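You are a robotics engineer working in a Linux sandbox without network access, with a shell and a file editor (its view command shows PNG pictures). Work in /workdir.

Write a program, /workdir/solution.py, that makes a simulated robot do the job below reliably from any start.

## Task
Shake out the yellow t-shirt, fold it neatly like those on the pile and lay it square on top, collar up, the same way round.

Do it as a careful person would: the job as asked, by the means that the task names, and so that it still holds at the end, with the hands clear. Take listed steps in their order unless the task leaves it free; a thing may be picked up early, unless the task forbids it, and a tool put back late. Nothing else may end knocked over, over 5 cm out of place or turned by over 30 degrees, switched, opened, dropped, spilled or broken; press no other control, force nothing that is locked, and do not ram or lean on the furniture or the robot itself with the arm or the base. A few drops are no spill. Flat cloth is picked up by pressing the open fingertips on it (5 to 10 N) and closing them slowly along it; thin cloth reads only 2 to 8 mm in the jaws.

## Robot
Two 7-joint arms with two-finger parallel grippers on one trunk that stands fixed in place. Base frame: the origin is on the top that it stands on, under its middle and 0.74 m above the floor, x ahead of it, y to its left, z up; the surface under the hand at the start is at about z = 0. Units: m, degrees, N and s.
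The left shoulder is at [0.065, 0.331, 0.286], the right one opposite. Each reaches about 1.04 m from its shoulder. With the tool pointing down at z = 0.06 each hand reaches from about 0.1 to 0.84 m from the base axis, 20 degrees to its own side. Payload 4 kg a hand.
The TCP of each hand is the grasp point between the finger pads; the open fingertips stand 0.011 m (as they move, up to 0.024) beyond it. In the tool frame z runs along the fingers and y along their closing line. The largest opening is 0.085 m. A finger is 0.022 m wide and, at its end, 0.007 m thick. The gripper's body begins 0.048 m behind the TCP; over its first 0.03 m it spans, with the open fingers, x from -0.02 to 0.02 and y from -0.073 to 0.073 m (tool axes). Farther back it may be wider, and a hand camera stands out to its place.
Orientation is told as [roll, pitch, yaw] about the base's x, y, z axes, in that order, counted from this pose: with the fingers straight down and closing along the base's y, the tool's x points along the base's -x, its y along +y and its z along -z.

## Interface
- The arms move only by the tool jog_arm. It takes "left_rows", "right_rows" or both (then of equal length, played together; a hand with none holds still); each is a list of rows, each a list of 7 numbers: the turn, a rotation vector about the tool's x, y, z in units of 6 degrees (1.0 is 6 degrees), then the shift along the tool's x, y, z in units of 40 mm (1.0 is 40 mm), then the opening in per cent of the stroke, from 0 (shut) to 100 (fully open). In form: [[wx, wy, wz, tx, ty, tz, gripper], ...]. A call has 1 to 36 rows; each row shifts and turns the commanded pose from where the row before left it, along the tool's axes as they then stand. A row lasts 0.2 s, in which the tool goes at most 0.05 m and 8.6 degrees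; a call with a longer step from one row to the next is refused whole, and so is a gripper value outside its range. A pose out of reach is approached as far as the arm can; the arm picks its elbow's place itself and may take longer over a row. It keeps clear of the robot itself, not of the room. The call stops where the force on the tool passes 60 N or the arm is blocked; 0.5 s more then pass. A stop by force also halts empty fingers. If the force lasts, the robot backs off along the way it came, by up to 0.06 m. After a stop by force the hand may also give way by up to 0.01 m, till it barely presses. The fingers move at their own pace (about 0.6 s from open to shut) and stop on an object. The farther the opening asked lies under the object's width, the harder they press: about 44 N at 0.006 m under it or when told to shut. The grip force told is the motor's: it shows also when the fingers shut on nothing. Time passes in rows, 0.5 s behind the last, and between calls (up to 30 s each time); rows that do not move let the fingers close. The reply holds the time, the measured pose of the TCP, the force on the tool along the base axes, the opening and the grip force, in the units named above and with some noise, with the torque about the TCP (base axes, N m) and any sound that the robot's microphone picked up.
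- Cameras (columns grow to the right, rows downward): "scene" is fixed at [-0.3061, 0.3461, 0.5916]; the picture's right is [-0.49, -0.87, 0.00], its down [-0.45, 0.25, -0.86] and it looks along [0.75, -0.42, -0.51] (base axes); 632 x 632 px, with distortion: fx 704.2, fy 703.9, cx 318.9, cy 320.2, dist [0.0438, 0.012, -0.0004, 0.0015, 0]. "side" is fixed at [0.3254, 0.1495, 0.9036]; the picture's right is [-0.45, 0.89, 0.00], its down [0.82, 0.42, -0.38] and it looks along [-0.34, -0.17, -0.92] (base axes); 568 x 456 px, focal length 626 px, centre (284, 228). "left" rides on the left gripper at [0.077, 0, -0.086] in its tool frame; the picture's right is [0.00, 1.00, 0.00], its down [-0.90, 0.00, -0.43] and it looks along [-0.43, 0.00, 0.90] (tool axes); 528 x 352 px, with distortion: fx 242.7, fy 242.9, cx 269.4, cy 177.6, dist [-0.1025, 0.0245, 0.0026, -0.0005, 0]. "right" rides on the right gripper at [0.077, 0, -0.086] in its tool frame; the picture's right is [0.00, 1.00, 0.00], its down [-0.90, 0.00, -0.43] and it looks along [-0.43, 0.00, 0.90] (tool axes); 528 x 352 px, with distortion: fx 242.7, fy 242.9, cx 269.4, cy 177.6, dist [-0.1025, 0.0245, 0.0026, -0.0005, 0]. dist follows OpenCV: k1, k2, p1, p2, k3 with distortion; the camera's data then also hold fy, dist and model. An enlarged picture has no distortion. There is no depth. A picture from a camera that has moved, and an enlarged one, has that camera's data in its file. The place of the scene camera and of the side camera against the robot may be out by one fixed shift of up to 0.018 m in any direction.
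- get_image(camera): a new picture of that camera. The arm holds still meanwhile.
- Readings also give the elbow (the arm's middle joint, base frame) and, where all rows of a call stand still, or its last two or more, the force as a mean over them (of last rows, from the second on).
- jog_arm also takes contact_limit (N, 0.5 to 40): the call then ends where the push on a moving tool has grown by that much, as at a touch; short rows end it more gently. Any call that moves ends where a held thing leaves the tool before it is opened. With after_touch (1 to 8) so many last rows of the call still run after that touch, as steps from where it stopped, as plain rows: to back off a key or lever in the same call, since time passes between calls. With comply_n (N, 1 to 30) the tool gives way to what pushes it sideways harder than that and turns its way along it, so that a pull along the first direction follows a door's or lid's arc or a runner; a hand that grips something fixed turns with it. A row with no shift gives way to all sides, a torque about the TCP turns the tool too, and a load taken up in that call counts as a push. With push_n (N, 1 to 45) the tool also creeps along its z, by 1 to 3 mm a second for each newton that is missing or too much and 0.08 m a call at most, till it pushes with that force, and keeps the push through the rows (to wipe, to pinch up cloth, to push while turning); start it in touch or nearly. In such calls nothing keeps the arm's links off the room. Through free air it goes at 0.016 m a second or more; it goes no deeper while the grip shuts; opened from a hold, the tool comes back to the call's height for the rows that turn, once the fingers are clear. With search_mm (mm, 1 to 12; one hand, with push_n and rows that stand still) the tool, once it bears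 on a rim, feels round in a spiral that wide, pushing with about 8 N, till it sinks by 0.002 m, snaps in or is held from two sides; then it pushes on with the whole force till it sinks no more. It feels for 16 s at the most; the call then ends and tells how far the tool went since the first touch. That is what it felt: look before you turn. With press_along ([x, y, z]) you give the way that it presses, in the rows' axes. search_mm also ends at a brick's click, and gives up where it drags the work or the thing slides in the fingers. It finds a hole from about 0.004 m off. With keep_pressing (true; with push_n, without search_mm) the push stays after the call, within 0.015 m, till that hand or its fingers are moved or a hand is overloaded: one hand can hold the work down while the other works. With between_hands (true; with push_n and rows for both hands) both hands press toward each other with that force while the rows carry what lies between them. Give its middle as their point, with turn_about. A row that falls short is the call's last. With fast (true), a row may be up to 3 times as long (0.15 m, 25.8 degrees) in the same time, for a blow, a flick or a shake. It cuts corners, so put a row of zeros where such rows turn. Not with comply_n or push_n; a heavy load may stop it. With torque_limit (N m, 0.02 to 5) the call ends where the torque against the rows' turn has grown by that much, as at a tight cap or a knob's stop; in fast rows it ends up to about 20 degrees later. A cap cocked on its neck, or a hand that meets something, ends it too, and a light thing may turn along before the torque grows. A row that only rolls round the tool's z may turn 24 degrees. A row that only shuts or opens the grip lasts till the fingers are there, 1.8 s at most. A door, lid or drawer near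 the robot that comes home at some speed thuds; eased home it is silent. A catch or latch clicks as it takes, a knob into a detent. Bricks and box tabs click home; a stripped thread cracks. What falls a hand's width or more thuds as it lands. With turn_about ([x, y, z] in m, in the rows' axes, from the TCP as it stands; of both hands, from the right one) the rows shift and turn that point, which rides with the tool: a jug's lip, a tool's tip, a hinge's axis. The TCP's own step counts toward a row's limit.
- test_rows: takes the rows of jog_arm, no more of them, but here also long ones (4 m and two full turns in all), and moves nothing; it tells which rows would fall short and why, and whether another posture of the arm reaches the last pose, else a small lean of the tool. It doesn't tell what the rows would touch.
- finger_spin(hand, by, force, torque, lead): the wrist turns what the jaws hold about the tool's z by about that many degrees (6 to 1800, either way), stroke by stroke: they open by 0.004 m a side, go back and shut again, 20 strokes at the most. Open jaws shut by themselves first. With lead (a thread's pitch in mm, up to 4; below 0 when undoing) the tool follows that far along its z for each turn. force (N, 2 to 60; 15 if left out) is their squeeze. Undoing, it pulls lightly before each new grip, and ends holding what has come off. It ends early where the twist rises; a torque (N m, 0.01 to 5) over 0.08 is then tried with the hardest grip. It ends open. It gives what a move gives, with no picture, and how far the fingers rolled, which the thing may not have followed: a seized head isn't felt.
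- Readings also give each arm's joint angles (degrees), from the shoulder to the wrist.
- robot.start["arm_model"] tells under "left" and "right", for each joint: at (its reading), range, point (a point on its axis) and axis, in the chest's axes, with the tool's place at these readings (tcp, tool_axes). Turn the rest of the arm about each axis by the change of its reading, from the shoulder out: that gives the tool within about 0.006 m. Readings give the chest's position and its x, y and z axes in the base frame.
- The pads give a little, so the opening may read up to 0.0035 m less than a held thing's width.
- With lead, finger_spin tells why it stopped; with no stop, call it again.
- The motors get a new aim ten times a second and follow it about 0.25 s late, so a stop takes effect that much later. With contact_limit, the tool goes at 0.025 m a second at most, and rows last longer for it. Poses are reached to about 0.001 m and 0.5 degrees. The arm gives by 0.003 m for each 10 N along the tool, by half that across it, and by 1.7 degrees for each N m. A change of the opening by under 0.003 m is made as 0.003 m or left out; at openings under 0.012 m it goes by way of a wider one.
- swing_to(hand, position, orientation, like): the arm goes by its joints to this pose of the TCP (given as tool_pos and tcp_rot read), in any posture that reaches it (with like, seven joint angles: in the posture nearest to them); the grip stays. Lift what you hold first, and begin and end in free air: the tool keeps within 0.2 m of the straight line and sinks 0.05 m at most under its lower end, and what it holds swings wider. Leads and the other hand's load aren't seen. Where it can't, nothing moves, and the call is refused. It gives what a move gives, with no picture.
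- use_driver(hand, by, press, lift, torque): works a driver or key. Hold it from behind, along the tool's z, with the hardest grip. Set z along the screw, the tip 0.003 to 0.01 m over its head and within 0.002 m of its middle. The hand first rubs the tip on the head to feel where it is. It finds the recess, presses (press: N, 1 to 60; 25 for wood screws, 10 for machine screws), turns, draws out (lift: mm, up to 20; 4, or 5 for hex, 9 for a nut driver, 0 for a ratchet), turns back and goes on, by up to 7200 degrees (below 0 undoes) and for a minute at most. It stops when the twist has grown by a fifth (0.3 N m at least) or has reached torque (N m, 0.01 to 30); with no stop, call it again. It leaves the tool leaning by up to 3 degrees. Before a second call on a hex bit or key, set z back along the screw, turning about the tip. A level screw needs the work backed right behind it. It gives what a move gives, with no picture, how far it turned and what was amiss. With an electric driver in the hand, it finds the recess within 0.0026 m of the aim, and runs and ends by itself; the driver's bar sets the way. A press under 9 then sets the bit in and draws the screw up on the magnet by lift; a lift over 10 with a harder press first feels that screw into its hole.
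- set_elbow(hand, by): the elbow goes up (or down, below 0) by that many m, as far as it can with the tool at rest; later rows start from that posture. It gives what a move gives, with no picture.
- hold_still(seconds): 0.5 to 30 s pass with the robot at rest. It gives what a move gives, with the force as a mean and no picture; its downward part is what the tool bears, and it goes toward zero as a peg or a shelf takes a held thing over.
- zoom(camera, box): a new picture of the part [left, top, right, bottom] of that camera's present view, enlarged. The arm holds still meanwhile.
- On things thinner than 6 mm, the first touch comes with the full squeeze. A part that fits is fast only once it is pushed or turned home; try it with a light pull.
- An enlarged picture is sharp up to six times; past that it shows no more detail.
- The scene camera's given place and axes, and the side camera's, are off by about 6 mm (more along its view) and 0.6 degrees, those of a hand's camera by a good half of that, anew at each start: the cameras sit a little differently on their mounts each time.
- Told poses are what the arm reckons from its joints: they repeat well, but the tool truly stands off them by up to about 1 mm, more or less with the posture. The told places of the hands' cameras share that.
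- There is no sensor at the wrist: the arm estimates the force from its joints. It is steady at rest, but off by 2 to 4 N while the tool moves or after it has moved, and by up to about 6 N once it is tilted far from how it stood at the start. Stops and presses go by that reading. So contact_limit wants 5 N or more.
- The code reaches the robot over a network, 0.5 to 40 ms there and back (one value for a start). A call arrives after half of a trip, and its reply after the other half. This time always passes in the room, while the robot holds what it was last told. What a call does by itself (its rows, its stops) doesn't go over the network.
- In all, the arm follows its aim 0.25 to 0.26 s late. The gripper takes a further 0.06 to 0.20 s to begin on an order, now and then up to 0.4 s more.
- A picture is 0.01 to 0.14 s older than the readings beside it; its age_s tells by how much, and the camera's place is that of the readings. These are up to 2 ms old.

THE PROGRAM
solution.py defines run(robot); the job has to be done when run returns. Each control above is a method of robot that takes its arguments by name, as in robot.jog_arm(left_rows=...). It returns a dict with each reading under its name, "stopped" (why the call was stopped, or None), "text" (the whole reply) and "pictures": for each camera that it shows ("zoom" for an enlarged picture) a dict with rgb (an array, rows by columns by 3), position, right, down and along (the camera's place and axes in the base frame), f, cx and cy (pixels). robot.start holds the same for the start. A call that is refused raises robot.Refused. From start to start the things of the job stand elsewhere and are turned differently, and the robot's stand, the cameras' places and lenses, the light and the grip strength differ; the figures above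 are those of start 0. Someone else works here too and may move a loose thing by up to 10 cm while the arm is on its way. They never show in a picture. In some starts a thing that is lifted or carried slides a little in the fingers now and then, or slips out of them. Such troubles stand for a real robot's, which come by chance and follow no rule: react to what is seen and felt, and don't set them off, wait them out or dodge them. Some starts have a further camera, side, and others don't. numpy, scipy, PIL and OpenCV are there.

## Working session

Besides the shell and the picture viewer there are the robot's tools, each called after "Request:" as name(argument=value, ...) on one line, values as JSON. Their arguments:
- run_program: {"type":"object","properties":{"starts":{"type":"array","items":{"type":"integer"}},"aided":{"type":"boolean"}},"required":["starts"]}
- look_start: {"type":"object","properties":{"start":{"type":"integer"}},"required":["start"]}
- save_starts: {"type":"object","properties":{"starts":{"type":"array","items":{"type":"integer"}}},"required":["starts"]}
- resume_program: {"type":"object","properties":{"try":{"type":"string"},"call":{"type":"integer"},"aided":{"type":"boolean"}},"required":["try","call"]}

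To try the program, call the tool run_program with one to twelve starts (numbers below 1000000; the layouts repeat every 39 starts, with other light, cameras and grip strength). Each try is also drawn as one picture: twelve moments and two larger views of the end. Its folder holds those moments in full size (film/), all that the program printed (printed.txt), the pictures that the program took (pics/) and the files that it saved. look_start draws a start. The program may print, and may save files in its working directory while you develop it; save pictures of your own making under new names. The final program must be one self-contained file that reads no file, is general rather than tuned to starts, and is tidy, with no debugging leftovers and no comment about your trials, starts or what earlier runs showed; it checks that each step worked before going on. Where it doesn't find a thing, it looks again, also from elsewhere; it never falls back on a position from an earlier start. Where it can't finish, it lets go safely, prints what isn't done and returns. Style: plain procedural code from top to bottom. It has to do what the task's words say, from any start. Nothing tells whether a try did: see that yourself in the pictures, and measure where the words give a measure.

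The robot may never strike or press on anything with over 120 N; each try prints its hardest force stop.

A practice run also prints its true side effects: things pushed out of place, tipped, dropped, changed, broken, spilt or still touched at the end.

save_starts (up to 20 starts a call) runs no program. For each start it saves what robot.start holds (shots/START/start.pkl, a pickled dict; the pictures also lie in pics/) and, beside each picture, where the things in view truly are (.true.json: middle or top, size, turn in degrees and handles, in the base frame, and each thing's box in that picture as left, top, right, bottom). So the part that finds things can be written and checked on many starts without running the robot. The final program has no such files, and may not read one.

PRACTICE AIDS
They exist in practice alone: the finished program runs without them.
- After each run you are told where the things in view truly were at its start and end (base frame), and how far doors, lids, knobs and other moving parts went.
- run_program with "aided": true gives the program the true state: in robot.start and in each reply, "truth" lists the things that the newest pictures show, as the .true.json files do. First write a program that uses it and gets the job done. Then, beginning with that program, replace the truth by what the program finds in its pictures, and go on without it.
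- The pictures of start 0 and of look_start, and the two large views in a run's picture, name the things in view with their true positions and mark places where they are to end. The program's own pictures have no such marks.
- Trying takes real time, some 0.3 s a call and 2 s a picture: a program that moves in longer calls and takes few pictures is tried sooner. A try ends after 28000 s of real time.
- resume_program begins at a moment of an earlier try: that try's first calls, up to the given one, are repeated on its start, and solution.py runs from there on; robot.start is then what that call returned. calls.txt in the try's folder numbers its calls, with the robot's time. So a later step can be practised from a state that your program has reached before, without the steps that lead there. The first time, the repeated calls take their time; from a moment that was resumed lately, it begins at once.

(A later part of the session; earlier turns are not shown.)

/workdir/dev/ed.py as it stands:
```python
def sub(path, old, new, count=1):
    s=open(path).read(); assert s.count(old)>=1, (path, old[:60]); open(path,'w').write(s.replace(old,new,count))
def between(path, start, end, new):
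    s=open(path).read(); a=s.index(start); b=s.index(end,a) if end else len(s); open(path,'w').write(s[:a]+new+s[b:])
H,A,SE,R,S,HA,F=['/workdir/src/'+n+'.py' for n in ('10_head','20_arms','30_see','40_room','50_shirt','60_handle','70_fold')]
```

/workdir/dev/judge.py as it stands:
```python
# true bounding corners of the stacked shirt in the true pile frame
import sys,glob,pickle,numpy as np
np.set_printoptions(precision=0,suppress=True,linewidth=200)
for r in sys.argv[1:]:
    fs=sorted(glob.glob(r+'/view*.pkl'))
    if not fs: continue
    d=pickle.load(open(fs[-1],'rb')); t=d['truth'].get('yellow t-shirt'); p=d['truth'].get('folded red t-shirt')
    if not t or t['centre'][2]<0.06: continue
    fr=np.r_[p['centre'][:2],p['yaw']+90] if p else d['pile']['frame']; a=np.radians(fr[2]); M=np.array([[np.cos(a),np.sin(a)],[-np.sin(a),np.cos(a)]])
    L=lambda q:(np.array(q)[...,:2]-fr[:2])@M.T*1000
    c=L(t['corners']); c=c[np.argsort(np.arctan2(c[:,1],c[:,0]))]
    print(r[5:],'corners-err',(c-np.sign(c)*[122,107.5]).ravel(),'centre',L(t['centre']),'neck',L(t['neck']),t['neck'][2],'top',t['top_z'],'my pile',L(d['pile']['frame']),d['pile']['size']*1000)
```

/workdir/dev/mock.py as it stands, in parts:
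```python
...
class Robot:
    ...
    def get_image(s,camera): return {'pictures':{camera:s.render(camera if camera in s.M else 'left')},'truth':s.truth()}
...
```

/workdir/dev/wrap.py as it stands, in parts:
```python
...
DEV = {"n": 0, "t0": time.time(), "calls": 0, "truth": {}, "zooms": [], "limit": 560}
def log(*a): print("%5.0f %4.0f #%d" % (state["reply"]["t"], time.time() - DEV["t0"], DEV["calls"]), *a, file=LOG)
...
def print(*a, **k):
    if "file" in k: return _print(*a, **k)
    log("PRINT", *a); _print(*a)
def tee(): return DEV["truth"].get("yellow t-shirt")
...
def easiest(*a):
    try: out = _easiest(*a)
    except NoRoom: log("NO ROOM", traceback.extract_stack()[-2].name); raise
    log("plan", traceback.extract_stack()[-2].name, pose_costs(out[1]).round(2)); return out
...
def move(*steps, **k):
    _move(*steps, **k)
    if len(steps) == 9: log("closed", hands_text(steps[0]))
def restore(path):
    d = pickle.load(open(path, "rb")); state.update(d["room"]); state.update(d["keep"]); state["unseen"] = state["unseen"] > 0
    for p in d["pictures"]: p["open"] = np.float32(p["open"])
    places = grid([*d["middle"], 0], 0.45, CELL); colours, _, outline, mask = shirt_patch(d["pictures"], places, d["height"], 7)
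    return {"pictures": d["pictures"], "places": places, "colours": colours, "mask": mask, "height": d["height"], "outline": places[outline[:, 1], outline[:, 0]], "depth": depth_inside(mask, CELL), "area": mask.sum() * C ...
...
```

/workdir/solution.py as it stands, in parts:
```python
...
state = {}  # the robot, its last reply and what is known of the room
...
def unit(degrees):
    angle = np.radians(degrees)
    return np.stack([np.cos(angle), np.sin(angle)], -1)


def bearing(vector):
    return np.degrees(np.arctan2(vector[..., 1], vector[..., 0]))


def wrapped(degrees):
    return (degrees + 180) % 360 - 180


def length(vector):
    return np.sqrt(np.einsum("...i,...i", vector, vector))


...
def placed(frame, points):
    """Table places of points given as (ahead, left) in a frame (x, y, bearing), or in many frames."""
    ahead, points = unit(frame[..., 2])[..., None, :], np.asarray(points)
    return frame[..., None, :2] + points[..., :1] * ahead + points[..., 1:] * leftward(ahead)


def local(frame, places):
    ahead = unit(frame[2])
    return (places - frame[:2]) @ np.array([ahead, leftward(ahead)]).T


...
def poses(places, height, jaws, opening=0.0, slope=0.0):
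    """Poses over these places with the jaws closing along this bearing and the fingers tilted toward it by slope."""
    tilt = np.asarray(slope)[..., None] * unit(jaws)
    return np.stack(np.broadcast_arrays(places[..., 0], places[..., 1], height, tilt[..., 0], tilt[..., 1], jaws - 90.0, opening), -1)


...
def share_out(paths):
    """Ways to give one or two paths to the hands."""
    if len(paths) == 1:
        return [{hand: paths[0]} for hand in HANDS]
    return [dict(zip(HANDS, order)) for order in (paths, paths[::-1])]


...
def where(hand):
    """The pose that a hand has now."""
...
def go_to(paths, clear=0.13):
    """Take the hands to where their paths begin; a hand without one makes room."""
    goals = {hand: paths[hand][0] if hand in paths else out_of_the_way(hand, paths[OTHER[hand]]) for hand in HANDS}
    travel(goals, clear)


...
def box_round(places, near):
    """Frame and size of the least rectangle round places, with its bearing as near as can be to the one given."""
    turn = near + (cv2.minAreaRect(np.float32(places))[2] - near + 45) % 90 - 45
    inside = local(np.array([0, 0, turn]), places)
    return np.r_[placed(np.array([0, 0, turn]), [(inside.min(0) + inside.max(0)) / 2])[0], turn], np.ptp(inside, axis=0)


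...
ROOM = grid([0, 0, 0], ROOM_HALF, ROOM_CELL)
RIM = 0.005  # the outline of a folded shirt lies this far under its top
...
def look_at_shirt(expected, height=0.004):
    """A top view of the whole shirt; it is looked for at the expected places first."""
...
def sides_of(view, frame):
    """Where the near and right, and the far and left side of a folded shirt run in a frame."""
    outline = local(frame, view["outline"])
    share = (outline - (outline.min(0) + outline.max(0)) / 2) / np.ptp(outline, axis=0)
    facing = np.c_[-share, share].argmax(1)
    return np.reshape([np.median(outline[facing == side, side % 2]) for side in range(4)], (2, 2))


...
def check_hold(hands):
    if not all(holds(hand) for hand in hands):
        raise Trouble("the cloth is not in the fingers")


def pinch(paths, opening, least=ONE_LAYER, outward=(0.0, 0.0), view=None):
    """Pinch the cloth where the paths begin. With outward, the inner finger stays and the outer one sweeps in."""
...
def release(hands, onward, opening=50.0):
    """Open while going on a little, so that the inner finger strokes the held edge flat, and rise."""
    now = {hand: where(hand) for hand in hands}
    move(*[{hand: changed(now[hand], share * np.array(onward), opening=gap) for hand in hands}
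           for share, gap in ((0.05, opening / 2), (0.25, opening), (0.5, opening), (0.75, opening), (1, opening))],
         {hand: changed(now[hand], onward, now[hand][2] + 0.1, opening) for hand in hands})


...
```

```bash
cd /workdir; cat > dev/b6.py <<'EOF'
V = dict(bite=0.05, slope=10.0, opening=85, drop=0.02, sweep=0.002, short=-0.013, tilt=0.0, lay_tilt=0.0, collar=True, pkl="013_start4/view09.pkl", edge=True, more=0.0); V.update(eval(open("/workdir/dev/variants.txt").read()))
def shots(*cams):
    for c in cams: state["robot"].get_image(camera=c)
def flipped(frame): return frame + [0, 0, 180]
def carry_one(frames, parcel, target):
    pile, arc, hang = state["pile"], np.radians([70, 50, 30, 0]), parcel - V["bite"]
    top, edge, radius = pile["height"] + RIM, pile["size"][0] / 2 + RIM, hang - 0.015
    ahead = np.r_[edge + 0.05, edge + 0.04, edge - radius * np.cos(arc), parcel / 2 - hang + V["short"]]
    heights = np.r_[0, 0.08, hang, top + np.r_[[hang + 0.06] * 4, radius, np.maximum(radius * np.sin(arc), V["drop"] + 0.01), V["drop"]]]
    lift, lay = placed(frames, [[0, 0], [0.02, 0], [0.7 * hang, 0]]), placed(target, np.c_[ahead, 0 * ahead])
    share, aloft = np.r_[0, 0, 0, 0.25, 0.5, 0.75, np.ones(7)], np.r_[0, 0.5, np.ones(11)]
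    between = lift[:, -1:] + share[3:6, None] * (lay[0] - lift[:, -1:])
    middles, ways = np.concatenate([lift, between, np.broadcast_to(lay, (len(frames), 7, 2))], 1), []
    for more in (0, 360, -360):
        jaws = frames[:, 2:] + share * (wrapped(target[2] - frames[:, 2:] - 180) + more)
        ways.append([poses(middles, heights, jaws, 0.0, V["slope"] * (1 - aloft) + V["tilt"] * np.r_[0, 0.5, np.ones(7), 0.7, 0.3, 0, 0] - V["lay_tilt"] * np.r_[np.zeros(8), 0.2, 0.5, 0.8, 1, 1])])
    return ways
def stack(view, frame):
    target = state["pile"]["frame"]
    if V["collar"]: frame, target = flipped(frame), flipped(target)
    (near, right), (far, left) = sides_of(view, frame)
    grips = np.r_[placed(frame, [[near + V["bite"], (left + right) / 2]])[0], frame[2]]
    paths = easiest(sum(map(share_out, carry_one(grips[None], far - near, target)), []))[1]
    pinch(paths, V["opening"], 0.003, -unit(frame[2]))
    H = list(paths)
    move({hand: path[1:7] for hand, path in paths.items()}, pace=0.035)
    shots(H[0], "scene"); t = tee(); F = np.r_[where(H[0])[:2], target[2]]
    print("hanging own", np.c_[local(F, np.array(t["own_corners"])[:, :2]), np.array(t["own_corners"])[:, 2] - where(H[0])[2]].round(3).tolist(), "neck", local(F, np.array(t["neck"][:2])).round(3), round(t["neck"][2] - where(H[0])[2], 3), "top", round(t["top_z"] - where(H[0])[2], 3), state["reply"][H[0] + "_grip_width"])
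    check_hold(H)
    state["expected"] = ROOM[length(ROOM - state["pile"]["frame"][:2]) < 0.17]
    move({hand: path[7:] for hand, path in paths.items()}, pace=0.025); shots(H[0])
    release(H, -V["sweep"] * unit(target[2]))
def report():
    view = look_at_shirt(state["expected"], state["pile"]["height"] + 0.02); shots("scene")
    t, r = tee(), DEV["truth"]["folded red t-shirt"]; P = np.r_[r["centre"][:2], r["yaw"] + 90]
    print(V, "\ncorners", local(P, np.array(t["corners"])[:, :2]).round(3).tolist(), "own", local(P, np.array(t["own_corners"])[:, :2]).round(3).tolist(),
          "neck", local(P, np.array(t["neck"][:2])).round(3), t["neck"][2], "top", t["top_z"], "open", t["lies_open"], "sides", sides_of(view, P).ravel().round(3))
def dev_run(robot):
    state.update(robot=robot, reply=robot.start, dice=np.random.default_rng(0))
    view = restore("/workdir/runs/" + V["pkl"]); DEV["limit"] = 2000
    t = pickle.load(open("/workdir/runs/" + V["pkl"], "rb"))["truth"]["yellow t-shirt"]
    frame, size = box_round(view["outline"], bearing(np.subtract(t["neck"], t["centre"])))
    log("parcel", frame, size)
    stack(view, frame)
    report()
EOF
echo "dict(bite=0.06)" > dev/variants.txt; cat src/*.py dev/wrap.py dev/b6.py > solution.py; python3 -c "import ast;ast.parse(open('solution.py').read())"; cat > dev/pics.py <<'EOF'
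# all program pictures of runs side by side: python3 dev/pics.py out run_dirs...
import sys,glob
from PIL import Image, ImageOps
rows=[sorted(glob.glob(r+'/pics/*.png')) for r in sys.argv[2:]]
n=max(map(len,rows)); w=min(480,1900//n); W=Image.new('RGB',(w*n,int(w*0.8)*len(rows)))
for j,fs in enumerate(rows):
    for i,f in enumerate(fs):
        im=ImageOps.autocontrast(Image.open(f).convert('RGB'),preserve_tone=True); im.thumbnail((w,int(w*0.8))); W.paste(im,(w*i,int(w*0.8)*j))
W.save(sys.argv[1])
EOF
```

```text
(no output)
```

Request:
resume_program(try="013_start4", call=113, aided=true)

```text
start 4: the program ran to its end; ended at 295 s after 14 calls; force stops 0; side effects: none; picture: runs/024_start4/film.png
truly, at the start (base frame, m): yellow t-shirt middle [0.378, 0.223, 0.03], its own corners (two of the hem, then the upper outer ends) [[0.312, 0.269, 0.002], [0.357, 0.2, 0.005], [0.337, 0.147, 0.001], [0.356, 0.326, 0.001]], the middle of its top edge [0.462, 0.166, 0.009], 17% lying open; folded red t-shirt middle [0.347, -0.27, 0.052], turned -90.0 degrees; folded cream t-shirt middle [0.358, -0.271, 0.031], turned -89.0 degrees; folded green t-shirt middle [0.35, -0.268, 0.01], turned -91.0 degrees
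truly, at the end (base frame, m): yellow t-shirt middle [0.347, -0.279, 0.077], its own corners (two of the hem, then the upper outer ends) [[0.357, -0.265, 0.096], [0.478, -0.307, 0.076], [0.374, -0.234, 0.075], [0.398, -0.241, 0.071]], the middle of its top edge [0.403, -0.284, 0.086], 24% lying open; folded red t-shirt middle [0.347, -0.27, 0.052], turned -90.0 degrees; folded cream t-shirt middle [0.358, -0.271, 0.031], turned -89.0 degrees
hanging own [[0.04, 0.005, -0.034], [0.022, 0.011, 0.019], [0.003, -0.034, -0.045], [0.001, -0.029, -0.021]] neck [ 0.003 -0.007] -0.005 top 0.042 0.0064
{'bite': 0.06, 'slope': 10.0, 'opening': 85, 'drop': 0.02, 'sweep': 0.002, 'short': -0.013, 'tilt': 0.0, 'lay_tilt': 0.0, 'collar': True, 'pkl': '013_start4/view09.pkl', 'edge': True, 'more': 0.0} 
corners [[-0.092, -0.115], [0.134, -0.094], [0.081, 0.044], [-0.118, 0.065]] own [[0.01, 0.005], [0.131, -0.037], [0.027, 0.036], [0.051, 0.029]] neck [ 0.056 -0.014] 0.086 top 0.123 open 0.24 sides [-0.096 -0.108  0.128  0.074]
```

```bash
cd /workdir; python3 dev/pics.py v/a.png runs/024_start4; cut -c1-200 runs/024_start4/log.txt | head -8
```

```text
  272 1110 #0 parcel [   0.299    0.034 -118.009] [0.235 0.213]
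  272 1110 #0 sides [-0.109 -0.105  0.115  0.103] size [0.224 0.208]
  272 1110 #0 plan stack [0.01 0.   0.   0.   0.   0.   0.01 0.01 0.   0.   0.   0.   0.  ]
  277 1115 #2 swing right
  280 1130 #3 closed l[  0.278  -0.008   0.004 152.091] F[0.4, 3.0, 12.9] w11.7/8 e0.01
  280 1130 #3 pinched l[  0.278  -0.008   0.004 152.091] F[0.4, 3.0, 12.9] w11.7/8 e0.01
  287 1187 #6 swing left
  287 1189 #8 PRINT hanging own [[0.04, 0.005, -0.034], [0.022, 0.011, 0.019], [0.003, -0.034, -0.045], [0.001, -0.029, -0.021]] neck [ 0.003 -0.007] -0.005 top 0.042 0.0064
```

View /workdir/v/a.png

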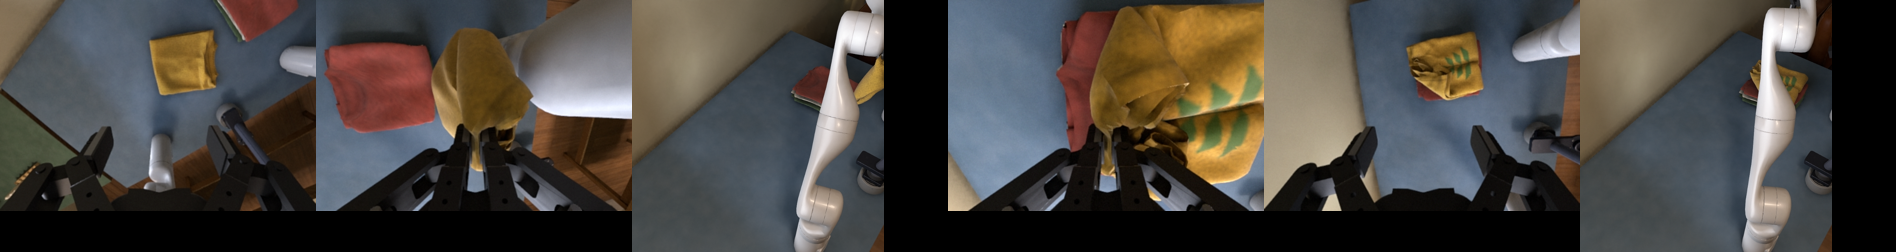

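```bash
cd /workdir; cat > dev/pics.py <<'EOF'
# the hand pictures of runs side by side: python3 dev/pics.py out run_dirs...
import sys,glob
from PIL import Image, ImageOps
rows=[[f for f in sorted(glob.glob(r+'/pics/*.png')) if 'scene' not in f][-3:] for r in sys.argv[2:]]
W=Image.new('RGB',(528*3,352*len(rows)))
for j,fs in enumerate(rows):
    for i,f in enumerate(fs):
        im=ImageOps.autocontrast(Image.open(f).convert('RGB'),preserve_tone=True)
        if i==2:
            import numpy as np
            a=np.array(im).astype(int); y,x=np.nonzero((a[...,0]>100)&(a[...,2]<0.45*a[...,1])&(a[...,1]>0.65*a[...,0])); cx,cy=np.median(x),np.median(y)
            im=im.crop((cx-132,cy-88,cx+132,cy+88)).resize((528,352),Image.LANCZOS)
        im.thumbnail((528,352)); W.paste(im,(528*i,352*j))
W.save(sys.argv[1])
EOF
python3 dev/pics.py v/a.png runs/024_start4
```

```text
(no output)
```

View /workdir/v/a.png

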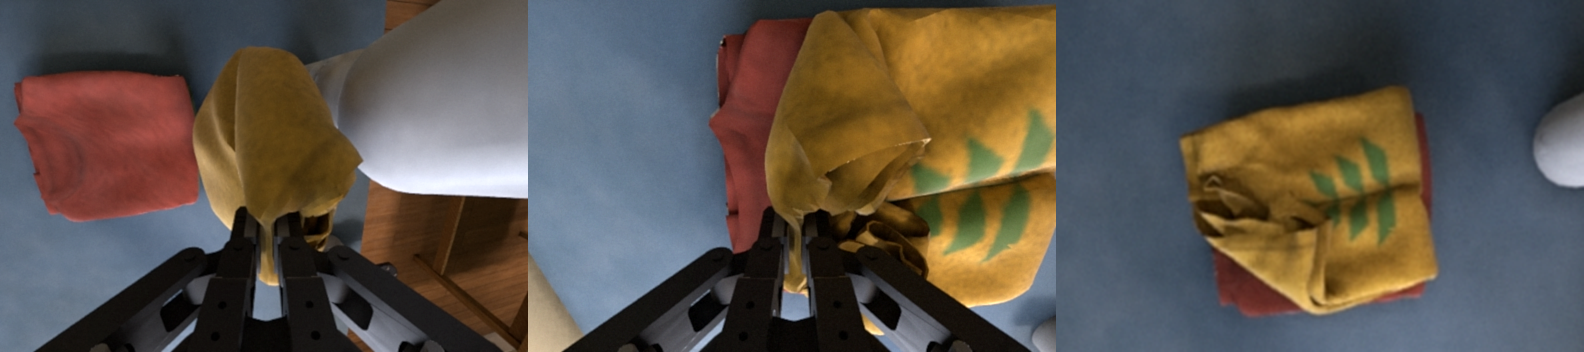

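```bash
cd /workdir; python3 - <<'EOF'
exec(open('/workdir/dev/ed.py').read())
B='/workdir/dev/b6.py'
sub(B,'edge=True, more=0.0)','corner=0, beyond=0.05)')
sub(B,'''pile["size"][0] / 2 + RIM, hang - 0.015
    ahead = np.r_[edge + 0.05, edge + 0.04,''','''(length(pile["size"]) if V["corner"] else pile["size"][0]) / 2 + RIM, hang - 0.015
    ahead = np.r_[edge + V["beyond"], edge + V["beyond"] - 0.01,''')
sub(B,'''    paths = easiest(sum(map(share_out, carry_one(grips[None], far - near, target)), []))[1]
''','''    if V["corner"]:
        turn = V["corner"] * np.degrees(np.arctan2(left - right, far - near)); half = np.hypot(far - near, left - right) / 2
        frame, target = np.r_[placed(frame, [[(near + far) / 2, (left + right) / 2]])[0], frame[2] + turn], target + [0, 0, -turn]
        near, far = -half, half
        grips = np.r_[placed(frame, [[near + V["bite"], 0]])[0], frame[2]]
    paths = easiest(sum(map(share_out, carry_one(grips[None], far - near, target)), []))[1]
''')
EOF
echo "dict(bite=0.07,corner=1,sweep=0.03)" > dev/variants.txt; cat src/*.py dev/wrap.py dev/b6.py > solution.py
```

```text
(no output)
```

Request:
resume_program(try="013_start4", call=113, aided=true)

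```text
start 4: the program ran to its end; ended at 304 s after 15 calls; force stops 0; side effects: none; picture: runs/025_start4/film.png
truly, at the start (base frame, m): yellow t-shirt middle [0.378, 0.223, 0.03], its own corners (two of the hem, then the upper outer ends) [[0.312, 0.269, 0.002], [0.357, 0.2, 0.005], [0.337, 0.147, 0.001], [0.356, 0.326, 0.001]], the middle of its top edge [0.462, 0.166, 0.009], 17% lying open; folded red t-shirt middle [0.347, -0.27, 0.052], turned -90.0 degrees; folded cream t-shirt middle [0.358, -0.271, 0.031], turned -89.0 degrees; folded green t-shirt middle [0.35, -0.268, 0.01], turned -91.0 degrees
truly, at the end (base frame, m): yellow t-shirt middle [0.347, -0.253, 0.079], its own corners (two of the hem, then the upper outer ends) [[0.447, -0.123, 0.073], [0.474, -0.315, 0.072], [0.379, -0.222, 0.07], [0.374, -0.209, 0.075]], the middle of its top edge [0.41, -0.277, 0.092], 28% lying open; folded red t-shirt middle [0.347, -0.27, 0.052], turned -90.0 degrees; folded cream t-shirt middle [0.358, -0.271, 0.031], turned -89.0 degrees
hanging own [[0.08, -0.061, -0.177], [0.026, -0.039, 0.006], [-0.002, -0.052, -0.12], [0.002, -0.057, -0.116]] neck [ 0.047 -0.017] -0.055 top 0.043 0.0073
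{'bite': 0.07, 'slope': 10.0, 'opening': 85, 'drop': 0.02, 'sweep': 0.03, 'short': -0.013, 'tilt': 0.0, 'lay_tilt': 0.0, 'collar': True, 'pkl': '013_start4/view09.pkl', 'corner': 1, 'beyond': 0.05} 
corners [[-0.092, -0.071], [0.125, -0.088], [0.1, 0.147], [-0.1, 0.113]] own [[0.1, 0.147], [0.127, -0.045], [0.032, 0.048], [0.027, 0.061]] neck [ 0.063 -0.007] 0.092 top 0.125 open 0.28 sides [-0.089 -0.104  0.117  0.112]
```

```bash
cd /workdir; python3 dev/pics.py v/a.png runs/025_start4; cut -c1-200 runs/025_start4/log.txt | head -8
```

```text
  272    0 #0 parcel [   0.299    0.034 -118.009] [0.235 0.213]
  272    0 #0 sides [-0.109 -0.105  0.115  0.103] size [0.224 0.208]
  272    0 #0 plan stack [0.01 0.   0.   0.   0.   0.   0.   0.   0.   0.   0.   0.   0.  ]
  278    7 #2 swing right
  281   27 #3 closed l[  0.324  -0.048   0.006 194.9  ] F[-0.3, -3.6, 12.1] w7.7/27 e0.03
  281   27 #3 pinched l[  0.324  -0.048   0.006 194.9  ] F[-0.3, -3.6, 12.1] w7.7/27 e0.03
  287   74 #7 PRINT hanging own [[0.08, -0.061, -0.177], [0.026, -0.039, 0.006], [-0.002, -0.052, -0.12], [0.002, -0.057, -0.116]] neck [ 0.047 -0.017] -0.055 top 0.043 0.0073
  293  113 #10 release l[ 0.415 -0.339  0.082 47.198] F[-0.2, 0.8, -0.6] w7.3/25 e0.01
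```

View /workdir/v/a.png

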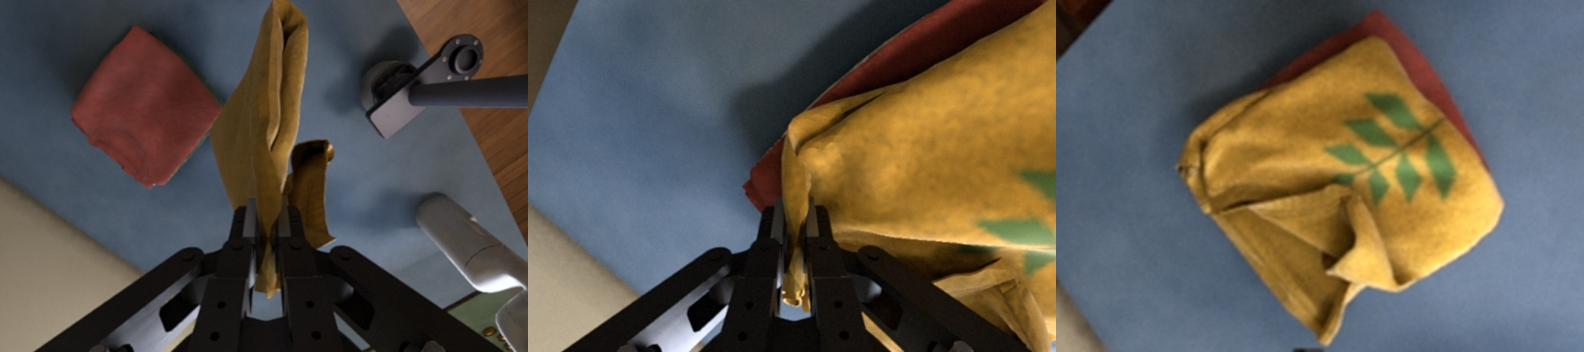

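```bash
cd /workdir; echo "dict(bite=0.045,sweep=0.03,lay_tilt=45,short=-0.005)" > dev/variants.txt
```

```text
(no output)
```

Request:
resume_program(try="013_start4", call=113, aided=true)

```text
start 4: the program ran to its end; ended at 304 s after 18 calls; force stops 0; side effects: none; picture: runs/026_start4/film.png
truly, at the start (base frame, m): yellow t-shirt middle [0.378, 0.223, 0.03], its own corners (two of the hem, then the upper outer ends) [[0.312, 0.269, 0.002], [0.357, 0.2, 0.005], [0.337, 0.147, 0.001], [0.356, 0.326, 0.001]], the middle of its top edge [0.462, 0.166, 0.009], 17% lying open; folded red t-shirt middle [0.347, -0.27, 0.052], turned -90.0 degrees; folded cream t-shirt middle [0.358, -0.271, 0.031], turned -89.0 degrees; folded green t-shirt middle [0.35, -0.268, 0.01], turned -91.0 degrees
truly, at the end (base frame, m): yellow t-shirt middle [0.265, -0.185, 0.046], its own corners (two of the hem, then the upper outer ends) [[0.338, -0.345, 0.076], [0.33, -0.296, 0.088], [0.206, -0.097, 0.017], [0.219, -0.08, 0.021]], the middle of its top edge [0.234, -0.12, 0.008], 29% lying open
hanging own [[0.036, 0.037, -0.107], [-0.004, -0.001, -0.085], [-0.032, -0.184, -0.278], [-0.049, -0.199, -0.275]] neck [-0.059 -0.155] -0.288 top 0.017 0.004
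{'bite': 0.045, 'slope': 10.0, 'opening': 85, 'drop': 0.02, 'sweep': 0.03, 'short': -0.005, 'tilt': 0.0, 'lay_tilt': 45, 'collar': True, 'pkl': '013_start4/view09.pkl', 'corner': 0, 'beyond': 0.05} 
corners [[-0.065, -0.077], [0.082, -0.026], [-0.119, 0.221], [-0.199, 0.216]] own [[-0.009, -0.075], [-0.017, -0.026], [-0.141, 0.173], [-0.128, 0.19]] neck [-0.113  0.15 ] 0.008 top 0.118 open 0.29 sides [-0.186 -0.07   0.043  0.186]
```

```bash
cd /workdir; python3 dev/pics.py v/a.png runs/026_start4; cut -c1-200 runs/026_start4/log.txt | head -8
```

```text
  272    0 #0 parcel [   0.299    0.034 -118.009] [0.235 0.213]
  272    0 #0 sides [-0.109 -0.105  0.115  0.103] size [0.224 0.208]
  272    0 #0 plan stack [0.01 0.   0.   0.   0.   0.   0.01 0.01 0.   0.   0.   0.   0.  ]
  277    6 #2 swing left
  284   31 #4 closed r[  0.269  -0.023   0.003 -27.991] F[0.3, -3.6, 7.6] w4.0/30 e0.02
  284   31 #4 pinched r[  0.269  -0.023   0.003 -27.991] F[0.3, -3.6, 7.6] w4.0/30 e0.02
  289   71 #8 PRINT hanging own [[0.036, 0.037, -0.107], [-0.004, -0.001, -0.085], [-0.032, -0.184, -0.278], [-0.049, -0.199, -0.275]] neck [-0.059 -0.155] -0.288 top 0.017 0.004
  293  100 #10 release r[  0.419  -0.274   0.082 -90.168] F[-1.6, 0.6, -1.3] w4.0/29 e0.07
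```

View /workdir/v/a.png

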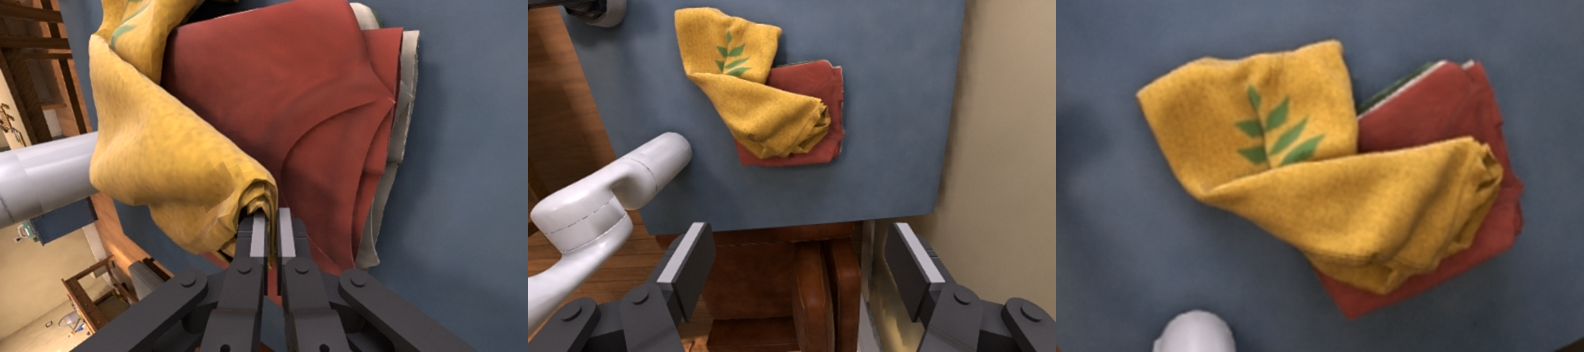

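```bash
cd /workdir; echo "dict(bite=0.062,sweep=0.03,lay_tilt=45,short=-0.005)" > dev/variants.txt
```

```text
(no output)
```

Request:
resume_program(try="013_start4", call=113, aided=true)

```text
start 4: the program ran to its end; ended at 299 s after 15 calls; force stops 0; side effects: none; picture: runs/027_start4/film.png
truly, at the start (base frame, m): yellow t-shirt middle [0.378, 0.223, 0.03], its own corners (two of the hem, then the upper outer ends) [[0.312, 0.269, 0.002], [0.357, 0.2, 0.005], [0.337, 0.147, 0.001], [0.356, 0.326, 0.001]], the middle of its top edge [0.462, 0.166, 0.009], 17% lying open; folded red t-shirt middle [0.347, -0.27, 0.052], turned -90.0 degrees; folded cream t-shirt middle [0.358, -0.271, 0.031], turned -89.0 degrees; folded green t-shirt middle [0.35, -0.268, 0.01], turned -91.0 degrees
truly, at the end (base frame, m): yellow t-shirt middle [0.34, -0.276, 0.076], its own corners (two of the hem, then the upper outer ends) [[0.364, -0.269, 0.096], [0.469, -0.31, 0.078], [0.368, -0.233, 0.074], [0.392, -0.242, 0.071]], the middle of its top edge [0.411, -0.278, 0.085], 25% lying open; folded red t-shirt middle [0.347, -0.27, 0.052], turned -90.0 degrees; folded cream t-shirt middle [0.358, -0.271, 0.031], turned -89.0 degrees
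hanging own [[0.045, 0.0, -0.021], [0.026, 0.009, 0.011], [-0.0, -0.039, -0.036], [-0.0, -0.032, -0.014]] neck [ 0.003 -0.01 ] -0.004 top 0.037 0.0064
{'bite': 0.062, 'slope': 10.0, 'opening': 85, 'drop': 0.02, 'sweep': 0.03, 'short': -0.005, 'tilt': 0.0, 'lay_tilt': 45, 'collar': True, 'pkl': '013_start4/view09.pkl', 'corner': 0, 'beyond': 0.05} 
corners [[-0.106, -0.11], [0.122, -0.099], [0.112, 0.015], [-0.121, 0.084]] own [[0.017, 0.001], [0.122, -0.04], [0.021, 0.037], [0.045, 0.028]] neck [ 0.064 -0.008] 0.085 top 0.12 open 0.25 sides [-0.116 -0.112  0.118  0.086]
```

```bash
cd /workdir; python3 dev/pics.py v/a.png runs/027_start4; cut -c1-200 runs/027_start4/log.txt | sed -n 4,9p
```

```text
  278    5 #2 swing left
  284   33 #4 closed r[  0.278  -0.005   0.006 -28.419] F[1.3, -1.1, 11.0] w6.8/19 e0.02
  284   33 #4 pinched r[  0.278  -0.005   0.006 -28.419] F[1.3, -1.1, 11.0] w6.8/19 e0.02
  289   77 #8 PRINT hanging own [[0.045, 0.0, -0.021], [0.026, 0.009, 0.011], [-0.0, -0.039, -0.036], [-0.0, -0.032, -0.014]] neck [ 0.003 -0.01 ] -0.004 top 0.037 0.0064
  292  106 #10 release r[  0.401  -0.273   0.08  -90.167] F[-1.5, 0.1, -1.3] w5.9/17 e0.07
  296  125 #12 swing right
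```

View /workdir/v/a.png

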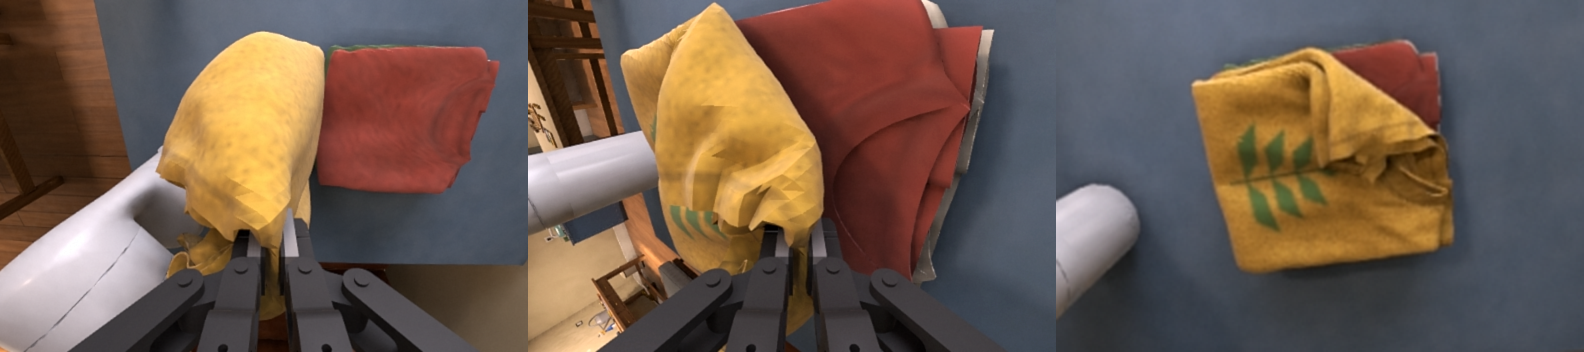

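```bash
cd /workdir; python3 - <<'EOF'
exec(open('/workdir/dev/ed.py').read())
B='/workdir/dev/b6.py'
sub(B,'corner=0, beyond=0.05)','corner=0, beyond=0.05, brush=0.02, gap=0.0, line=[[-0.04,-0.02],[0.11,0.1]])')
sub(B,'''def report():''','''def brush(side):
    pile = state["pile"]; (a, b) = placed(pile["frame"], np.array(V["line"]) * [1, side])
    path = poses(np.array([a, a, b, b + 0.15 * (b - a)]), pile["height"] + RIM + V["brush"] + np.array([0.1, 0, 0, 0.08]), bearing(b - a) + 90, V["gap"])
    paths = easiest(share_out([path[None]]))[1]
    go_to(paths, 0.2); H = list(paths)
    move(paths, pace=0.025); shots(H[0])
def report():''')
sub(B,'''    report()''','''    if V["brush"]:
        for side in (1, -1): brush(side)
    report()''')
EOF
echo "dict(bite=0.062,sweep=0.03,short=-0.005,brush=0.02)" > dev/variants.txt; cat src/*.py dev/wrap.py dev/b6.py > solution.py
```

```text
(no output)
```

Request:
resume_program(try="013_start4", call=113, aided=true)

```text
start 4: the program ran to its end; ended at 317 s after 23 calls; force stops 0; side effects: none; picture: runs/028_start4/film.png
truly, at the start (base frame, m): yellow t-shirt middle [0.378, 0.223, 0.03], its own corners (two of the hem, then the upper outer ends) [[0.312, 0.269, 0.002], [0.357, 0.2, 0.005], [0.337, 0.147, 0.001], [0.356, 0.326, 0.001]], the middle of its top edge [0.462, 0.166, 0.009], 17% lying open; folded red t-shirt middle [0.347, -0.27, 0.052], turned -90.0 degrees; folded cream t-shirt middle [0.358, -0.271, 0.031], turned -89.0 degrees; folded green t-shirt middle [0.35, -0.268, 0.01], turned -91.0 degrees
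truly, at the end (base frame, m): yellow t-shirt middle [0.451, -0.27, 0.067], its own corners (two of the hem, then the upper outer ends) [[0.475, -0.175, 0.053], [0.502, -0.297, 0.001], [0.455, -0.234, 0.077], [0.47, -0.242, 0.067]], the middle of its top edge [0.491, -0.224, 0.018], 19% lying open; folded red t-shirt middle [0.347, -0.27, 0.052], turned -90.0 degrees; folded cream t-shirt middle [0.358, -0.271, 0.031], turned -89.0 degrees; folded green t-shirt middle [0.35, -0.268, 0.01], turned -91.0 degrees
hanging own [[0.042, -0.003, -0.016], [0.026, 0.008, 0.01], [0.001, -0.039, -0.034], [-0.001, -0.031, -0.011]] neck [ 0.001 -0.012] -0.004 top 0.036 0.0064
{'bite': 0.062, 'slope': 10.0, 'opening': 85, 'drop': 0.02, 'sweep': 0.03, 'short': -0.005, 'tilt': 0.0, 'lay_tilt': 0.0, 'collar': True, 'pkl': '013_start4/view09.pkl', 'corner': 0, 'beyond': 0.05, 'brush': 0.02, 'gap': 0.0, 'line': [[-0.04, -0.02], [0.11, 0.1]]} 
corners [[0.14, -0.12], [0.199, 0.008], [0.111, 0.124], [-0.013, -0.014]] own [[0.128, 0.095], [0.155, -0.027], [0.108, 0.036], [0.123, 0.028]] neck [0.144 0.046] 0.018 top 0.114 open 0.19 sides [ 0.005 -0.085  0.163  0.09 ]
```

```bash
cd /workdir; python3 dev/pics.py v/a.png runs/028_start4; cut -c1-200 runs/028_start4/log.txt | sed -n 4,12p
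```

```text
  277    3 #2 swing left
  284   21 #4 closed r[  0.278  -0.004   0.006 -28.037] F[-1.0, -0.7, 11.6] w7.3/17 e0.02
  284   21 #4 pinched r[  0.278  -0.004   0.006 -28.037] F[-1.0, -0.7, 11.6] w7.3/17 e0.02
  289   57 #8 PRINT hanging own [[0.042, -0.003, -0.016], [0.026, 0.008, 0.01], [0.001, -0.039, -0.034], [-0.001, -0.031, -0.011]] neck [ 0.001 -0.012] -0.004 top 0.036 0.0064
  292   88 #10 release r[  0.401  -0.273   0.081 -89.8  ] F[-1.0, 0.0, -0.6] w6.4/16 e0.04
  296  108 #12 swing right
  296  108 #12 plan brush [0. 0. 0. 0.]
  302  133 #15 plan brush [0. 0. 0. 0.]
  307  143 #17 swing right
```

View /workdir/v/a.png

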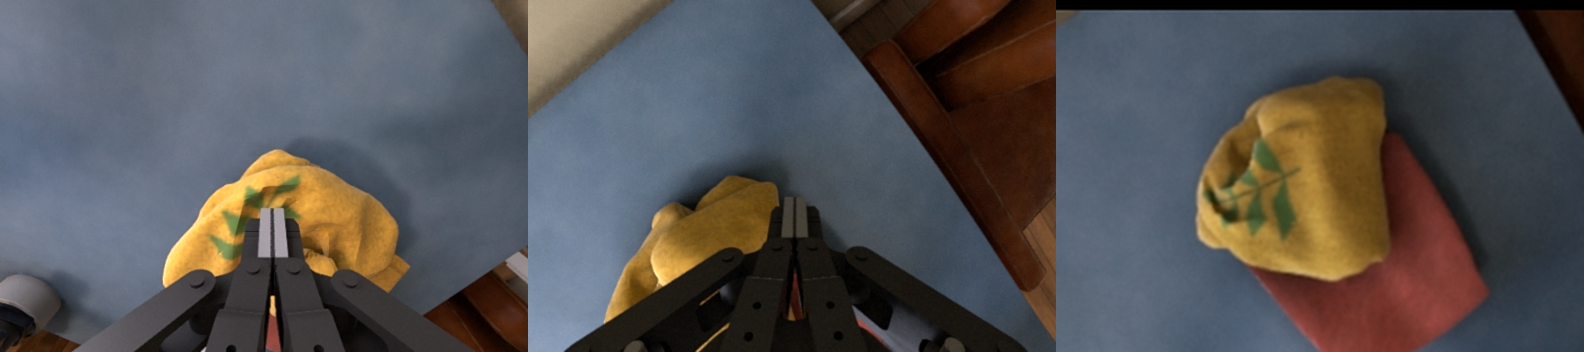

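```bash
cd /workdir; echo "dict(bite=0.062,sweep=0.03,short=-0.005,brush=0.035)" > dev/variants.txt
```

```text
(no output)
```

Request:
resume_program(try="013_start4", call=113, aided=true)

```text
start 4: the program ran to its end; ended at 317 s after 23 calls; force stops 0; side effects: none; picture: runs/029_start4/film.png
truly, at the start (base frame, m): yellow t-shirt middle [0.378, 0.223, 0.03], its own corners (two of the hem, then the upper outer ends) [[0.312, 0.269, 0.002], [0.357, 0.2, 0.005], [0.337, 0.147, 0.001], [0.356, 0.326, 0.001]], the middle of its top edge [0.462, 0.166, 0.009], 17% lying open; folded red t-shirt middle [0.347, -0.27, 0.052], turned -90.0 degrees; folded cream t-shirt middle [0.358, -0.271, 0.031], turned -89.0 degrees; folded green t-shirt middle [0.35, -0.268, 0.01], turned -91.0 degrees
truly, at the end (base frame, m): yellow t-shirt middle [0.353, -0.274, 0.073], its own corners (two of the hem, then the upper outer ends) [[0.465, -0.183, 0.075], [0.481, -0.312, 0.069], [0.377, -0.235, 0.076], [0.401, -0.241, 0.073]], the middle of its top edge [0.461, -0.258, 0.07], 28% lying open; folded red t-shirt middle [0.347, -0.27, 0.052], turned -90.0 degrees; folded cream t-shirt middle [0.358, -0.271, 0.031], turned -89.0 degrees; folded green t-shirt middle [0.35, -0.268, 0.01], turned -91.0 degrees
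hanging own [[0.049, -0.008, -0.018], [0.026, 0.006, 0.011], [-0.003, -0.037, -0.036], [-0.002, -0.032, -0.013]] neck [ 0.003 -0.011] -0.005 top 0.037 0.0064
{'bite': 0.062, 'slope': 10.0, 'opening': 85, 'drop': 0.02, 'sweep': 0.03, 'short': -0.005, 'tilt': 0.0, 'lay_tilt': 0.0, 'collar': True, 'pkl': '013_start4/view09.pkl', 'corner': 0, 'beyond': 0.05, 'brush': 0.035, 'gap': 0.0, 'line': [[-0.04, -0.02], [0.11, 0.1]]} 
corners [[-0.095, -0.111], [0.132, -0.099], [0.107, 0.128], [-0.118, 0.065]] own [[0.118, 0.087], [0.134, -0.042], [0.03, 0.035], [0.054, 0.029]] neck [0.114 0.012] 0.07 top 0.101 open 0.28 sides [-0.099 -0.105  0.121  0.101]
```

```bash
cd /workdir; python3 dev/pics.py v/a.png runs/029_start4
```

```text
(no output)
```

View /workdir/v/a.png

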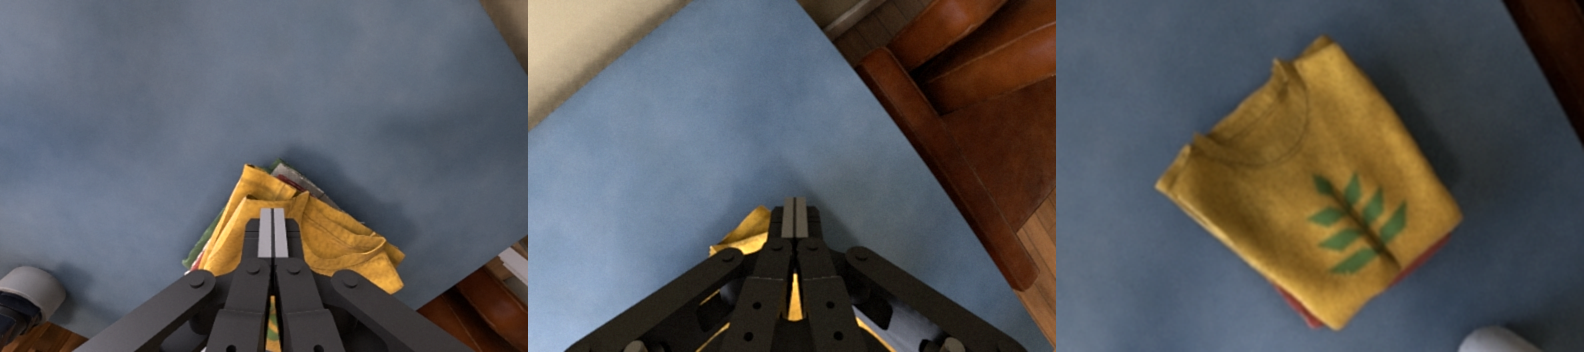

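```bash
cd /workdir; python3 - <<'EOF'
import pickle,numpy as np
t=pickle.load(open('runs/013_start4/view09.pkl','rb'))['truth']['yellow t-shirt']
a=np.radians(-118); M=np.array([[np.cos(a),np.sin(a)],[-np.sin(a),np.cos(a)]])
print(((np.array(t['corners'])[:,:2]-[0.299,0.034])@M.T).round(3), t['top_z'])
EOF
for r in 017 018 019 020 022; do grep -h "^corners" runs/${r}_start4/printed.txt | cut -c1-260; done; python3 dev/judge.py runs/023_*; python3 dev/ends.py v/a.png runs/020_start4 runs/022_start4 runs/029_start4 runs/023_start82 runs/023_start96
```

```text
[[ 0.115  0.101]
 [-0.109  0.101]
 [-0.109 -0.102]
 [ 0.115 -0.106]] 0.042
corners [[0.078, -0.112], [0.092, 0.108], [-0.126, 0.105], [-0.132, -0.095]] own [[0.064, 0.103], [0.06, -0.089], [0.03, 0.023], [0.035, 0.025]] neck [0.078 0.001] 0.067 top 0.106 open 0.3 sides [-0.133 -0.114  0.092  0.102]
corners [[-0.115, -0.106], [0.107, -0.124], [0.106, 0.136], [-0.111, 0.106]] own [[0.085, 0.112], [0.087, -0.101], [0.067, 0.007], [0.083, 0.041]] neck [ 0.124 -0.001] 0.056 top 0.092 open 0.34 sides [-0.111 -0.12   0.121  0.11 ]
corners [[-0.121, -0.101], [0.104, -0.093], [0.1, 0.112], [-0.122, 0.1]] own [[0.091, 0.089], [0.093, -0.054], [0.03, 0.035], [0.045, 0.025]] neck [0.112 0.01 ] 0.064 top 0.1 open 0.3 sides [-0.12  -0.103  0.112  0.103]
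corners [[0.109, -0.109], [0.11, 0.105], [-0.117, 0.095], [-0.118, -0.103]] own [[0.092, 0.108], [0.097, -0.067], [0.037, 0.03], [0.053, 0.021]] neck [ 0.12  -0.006] 0.063 top 0.099 open 0.31 sides [-0.117 -0.112  0.119  0.108]
corners [[-0.106, -0.102], [0.116, -0.099], [0.107, 0.118], [-0.11, 0.107]] own [[0.094, 0.091], [0.099, -0.084], [0.037, 0.017], [0.042, 0.013]] neck [0.121 0.025] 0.06 top 0.102 open 0.3
023_start108 corners-err [-16.   9. -26. -12. -12. -16.  -1.  -9.] centre [-22.  -9.] neck [120. -10.] 0.063 top 0.097 my pile [-1.  1.] [228. 206.]
023_start82 corners-err [ 13.  -0.  -1.   6.  -7.   3.   4. -11.] centre [-6.  1.] neck [126.  20.] 0.052 top 0.095 my pile [ 3. -3.] [228. 208.]
023_start85 corners-err [ -4.  -4. -22. -11.  -4. -35.  10.  -9.] centre [-17.  -4.] neck [117. -18.] 0.064 top 0.097 my pile [ 2. -8.] [226. 206.]
023_start91 corners-err [ 15.  12. -14.  -4.  -6.   2.  11.   1.] centre [-4.  3.] neck [124.   9.] 0.056 top 0.097 my pile [4. 0.] [234. 208.]
023_start94 corners-err [  2.   9.  -7.  -4.  -5. -23.   8.  -8.] centre [-9. -6.] neck [122.   1.] 0.061 top 0.094 my pile [ 2. -7.] [229. 205.]
023_start95 corners-err [ -6.   1. -21.  -8.  -5. -28.   4.  -6.] centre [-16.  -6.] neck [115. -12.] 0.064 top 0.095 my pile [ 4. -2.] [225. 202.]
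023_start96 corners-err [-31.   2. -31. -10. -13. -29.  -6.  -2.] centre [-32. -11.] neck [111. -14.] 0.064 top 0.092 my pile [-1. -7.] [232. 208.]
```

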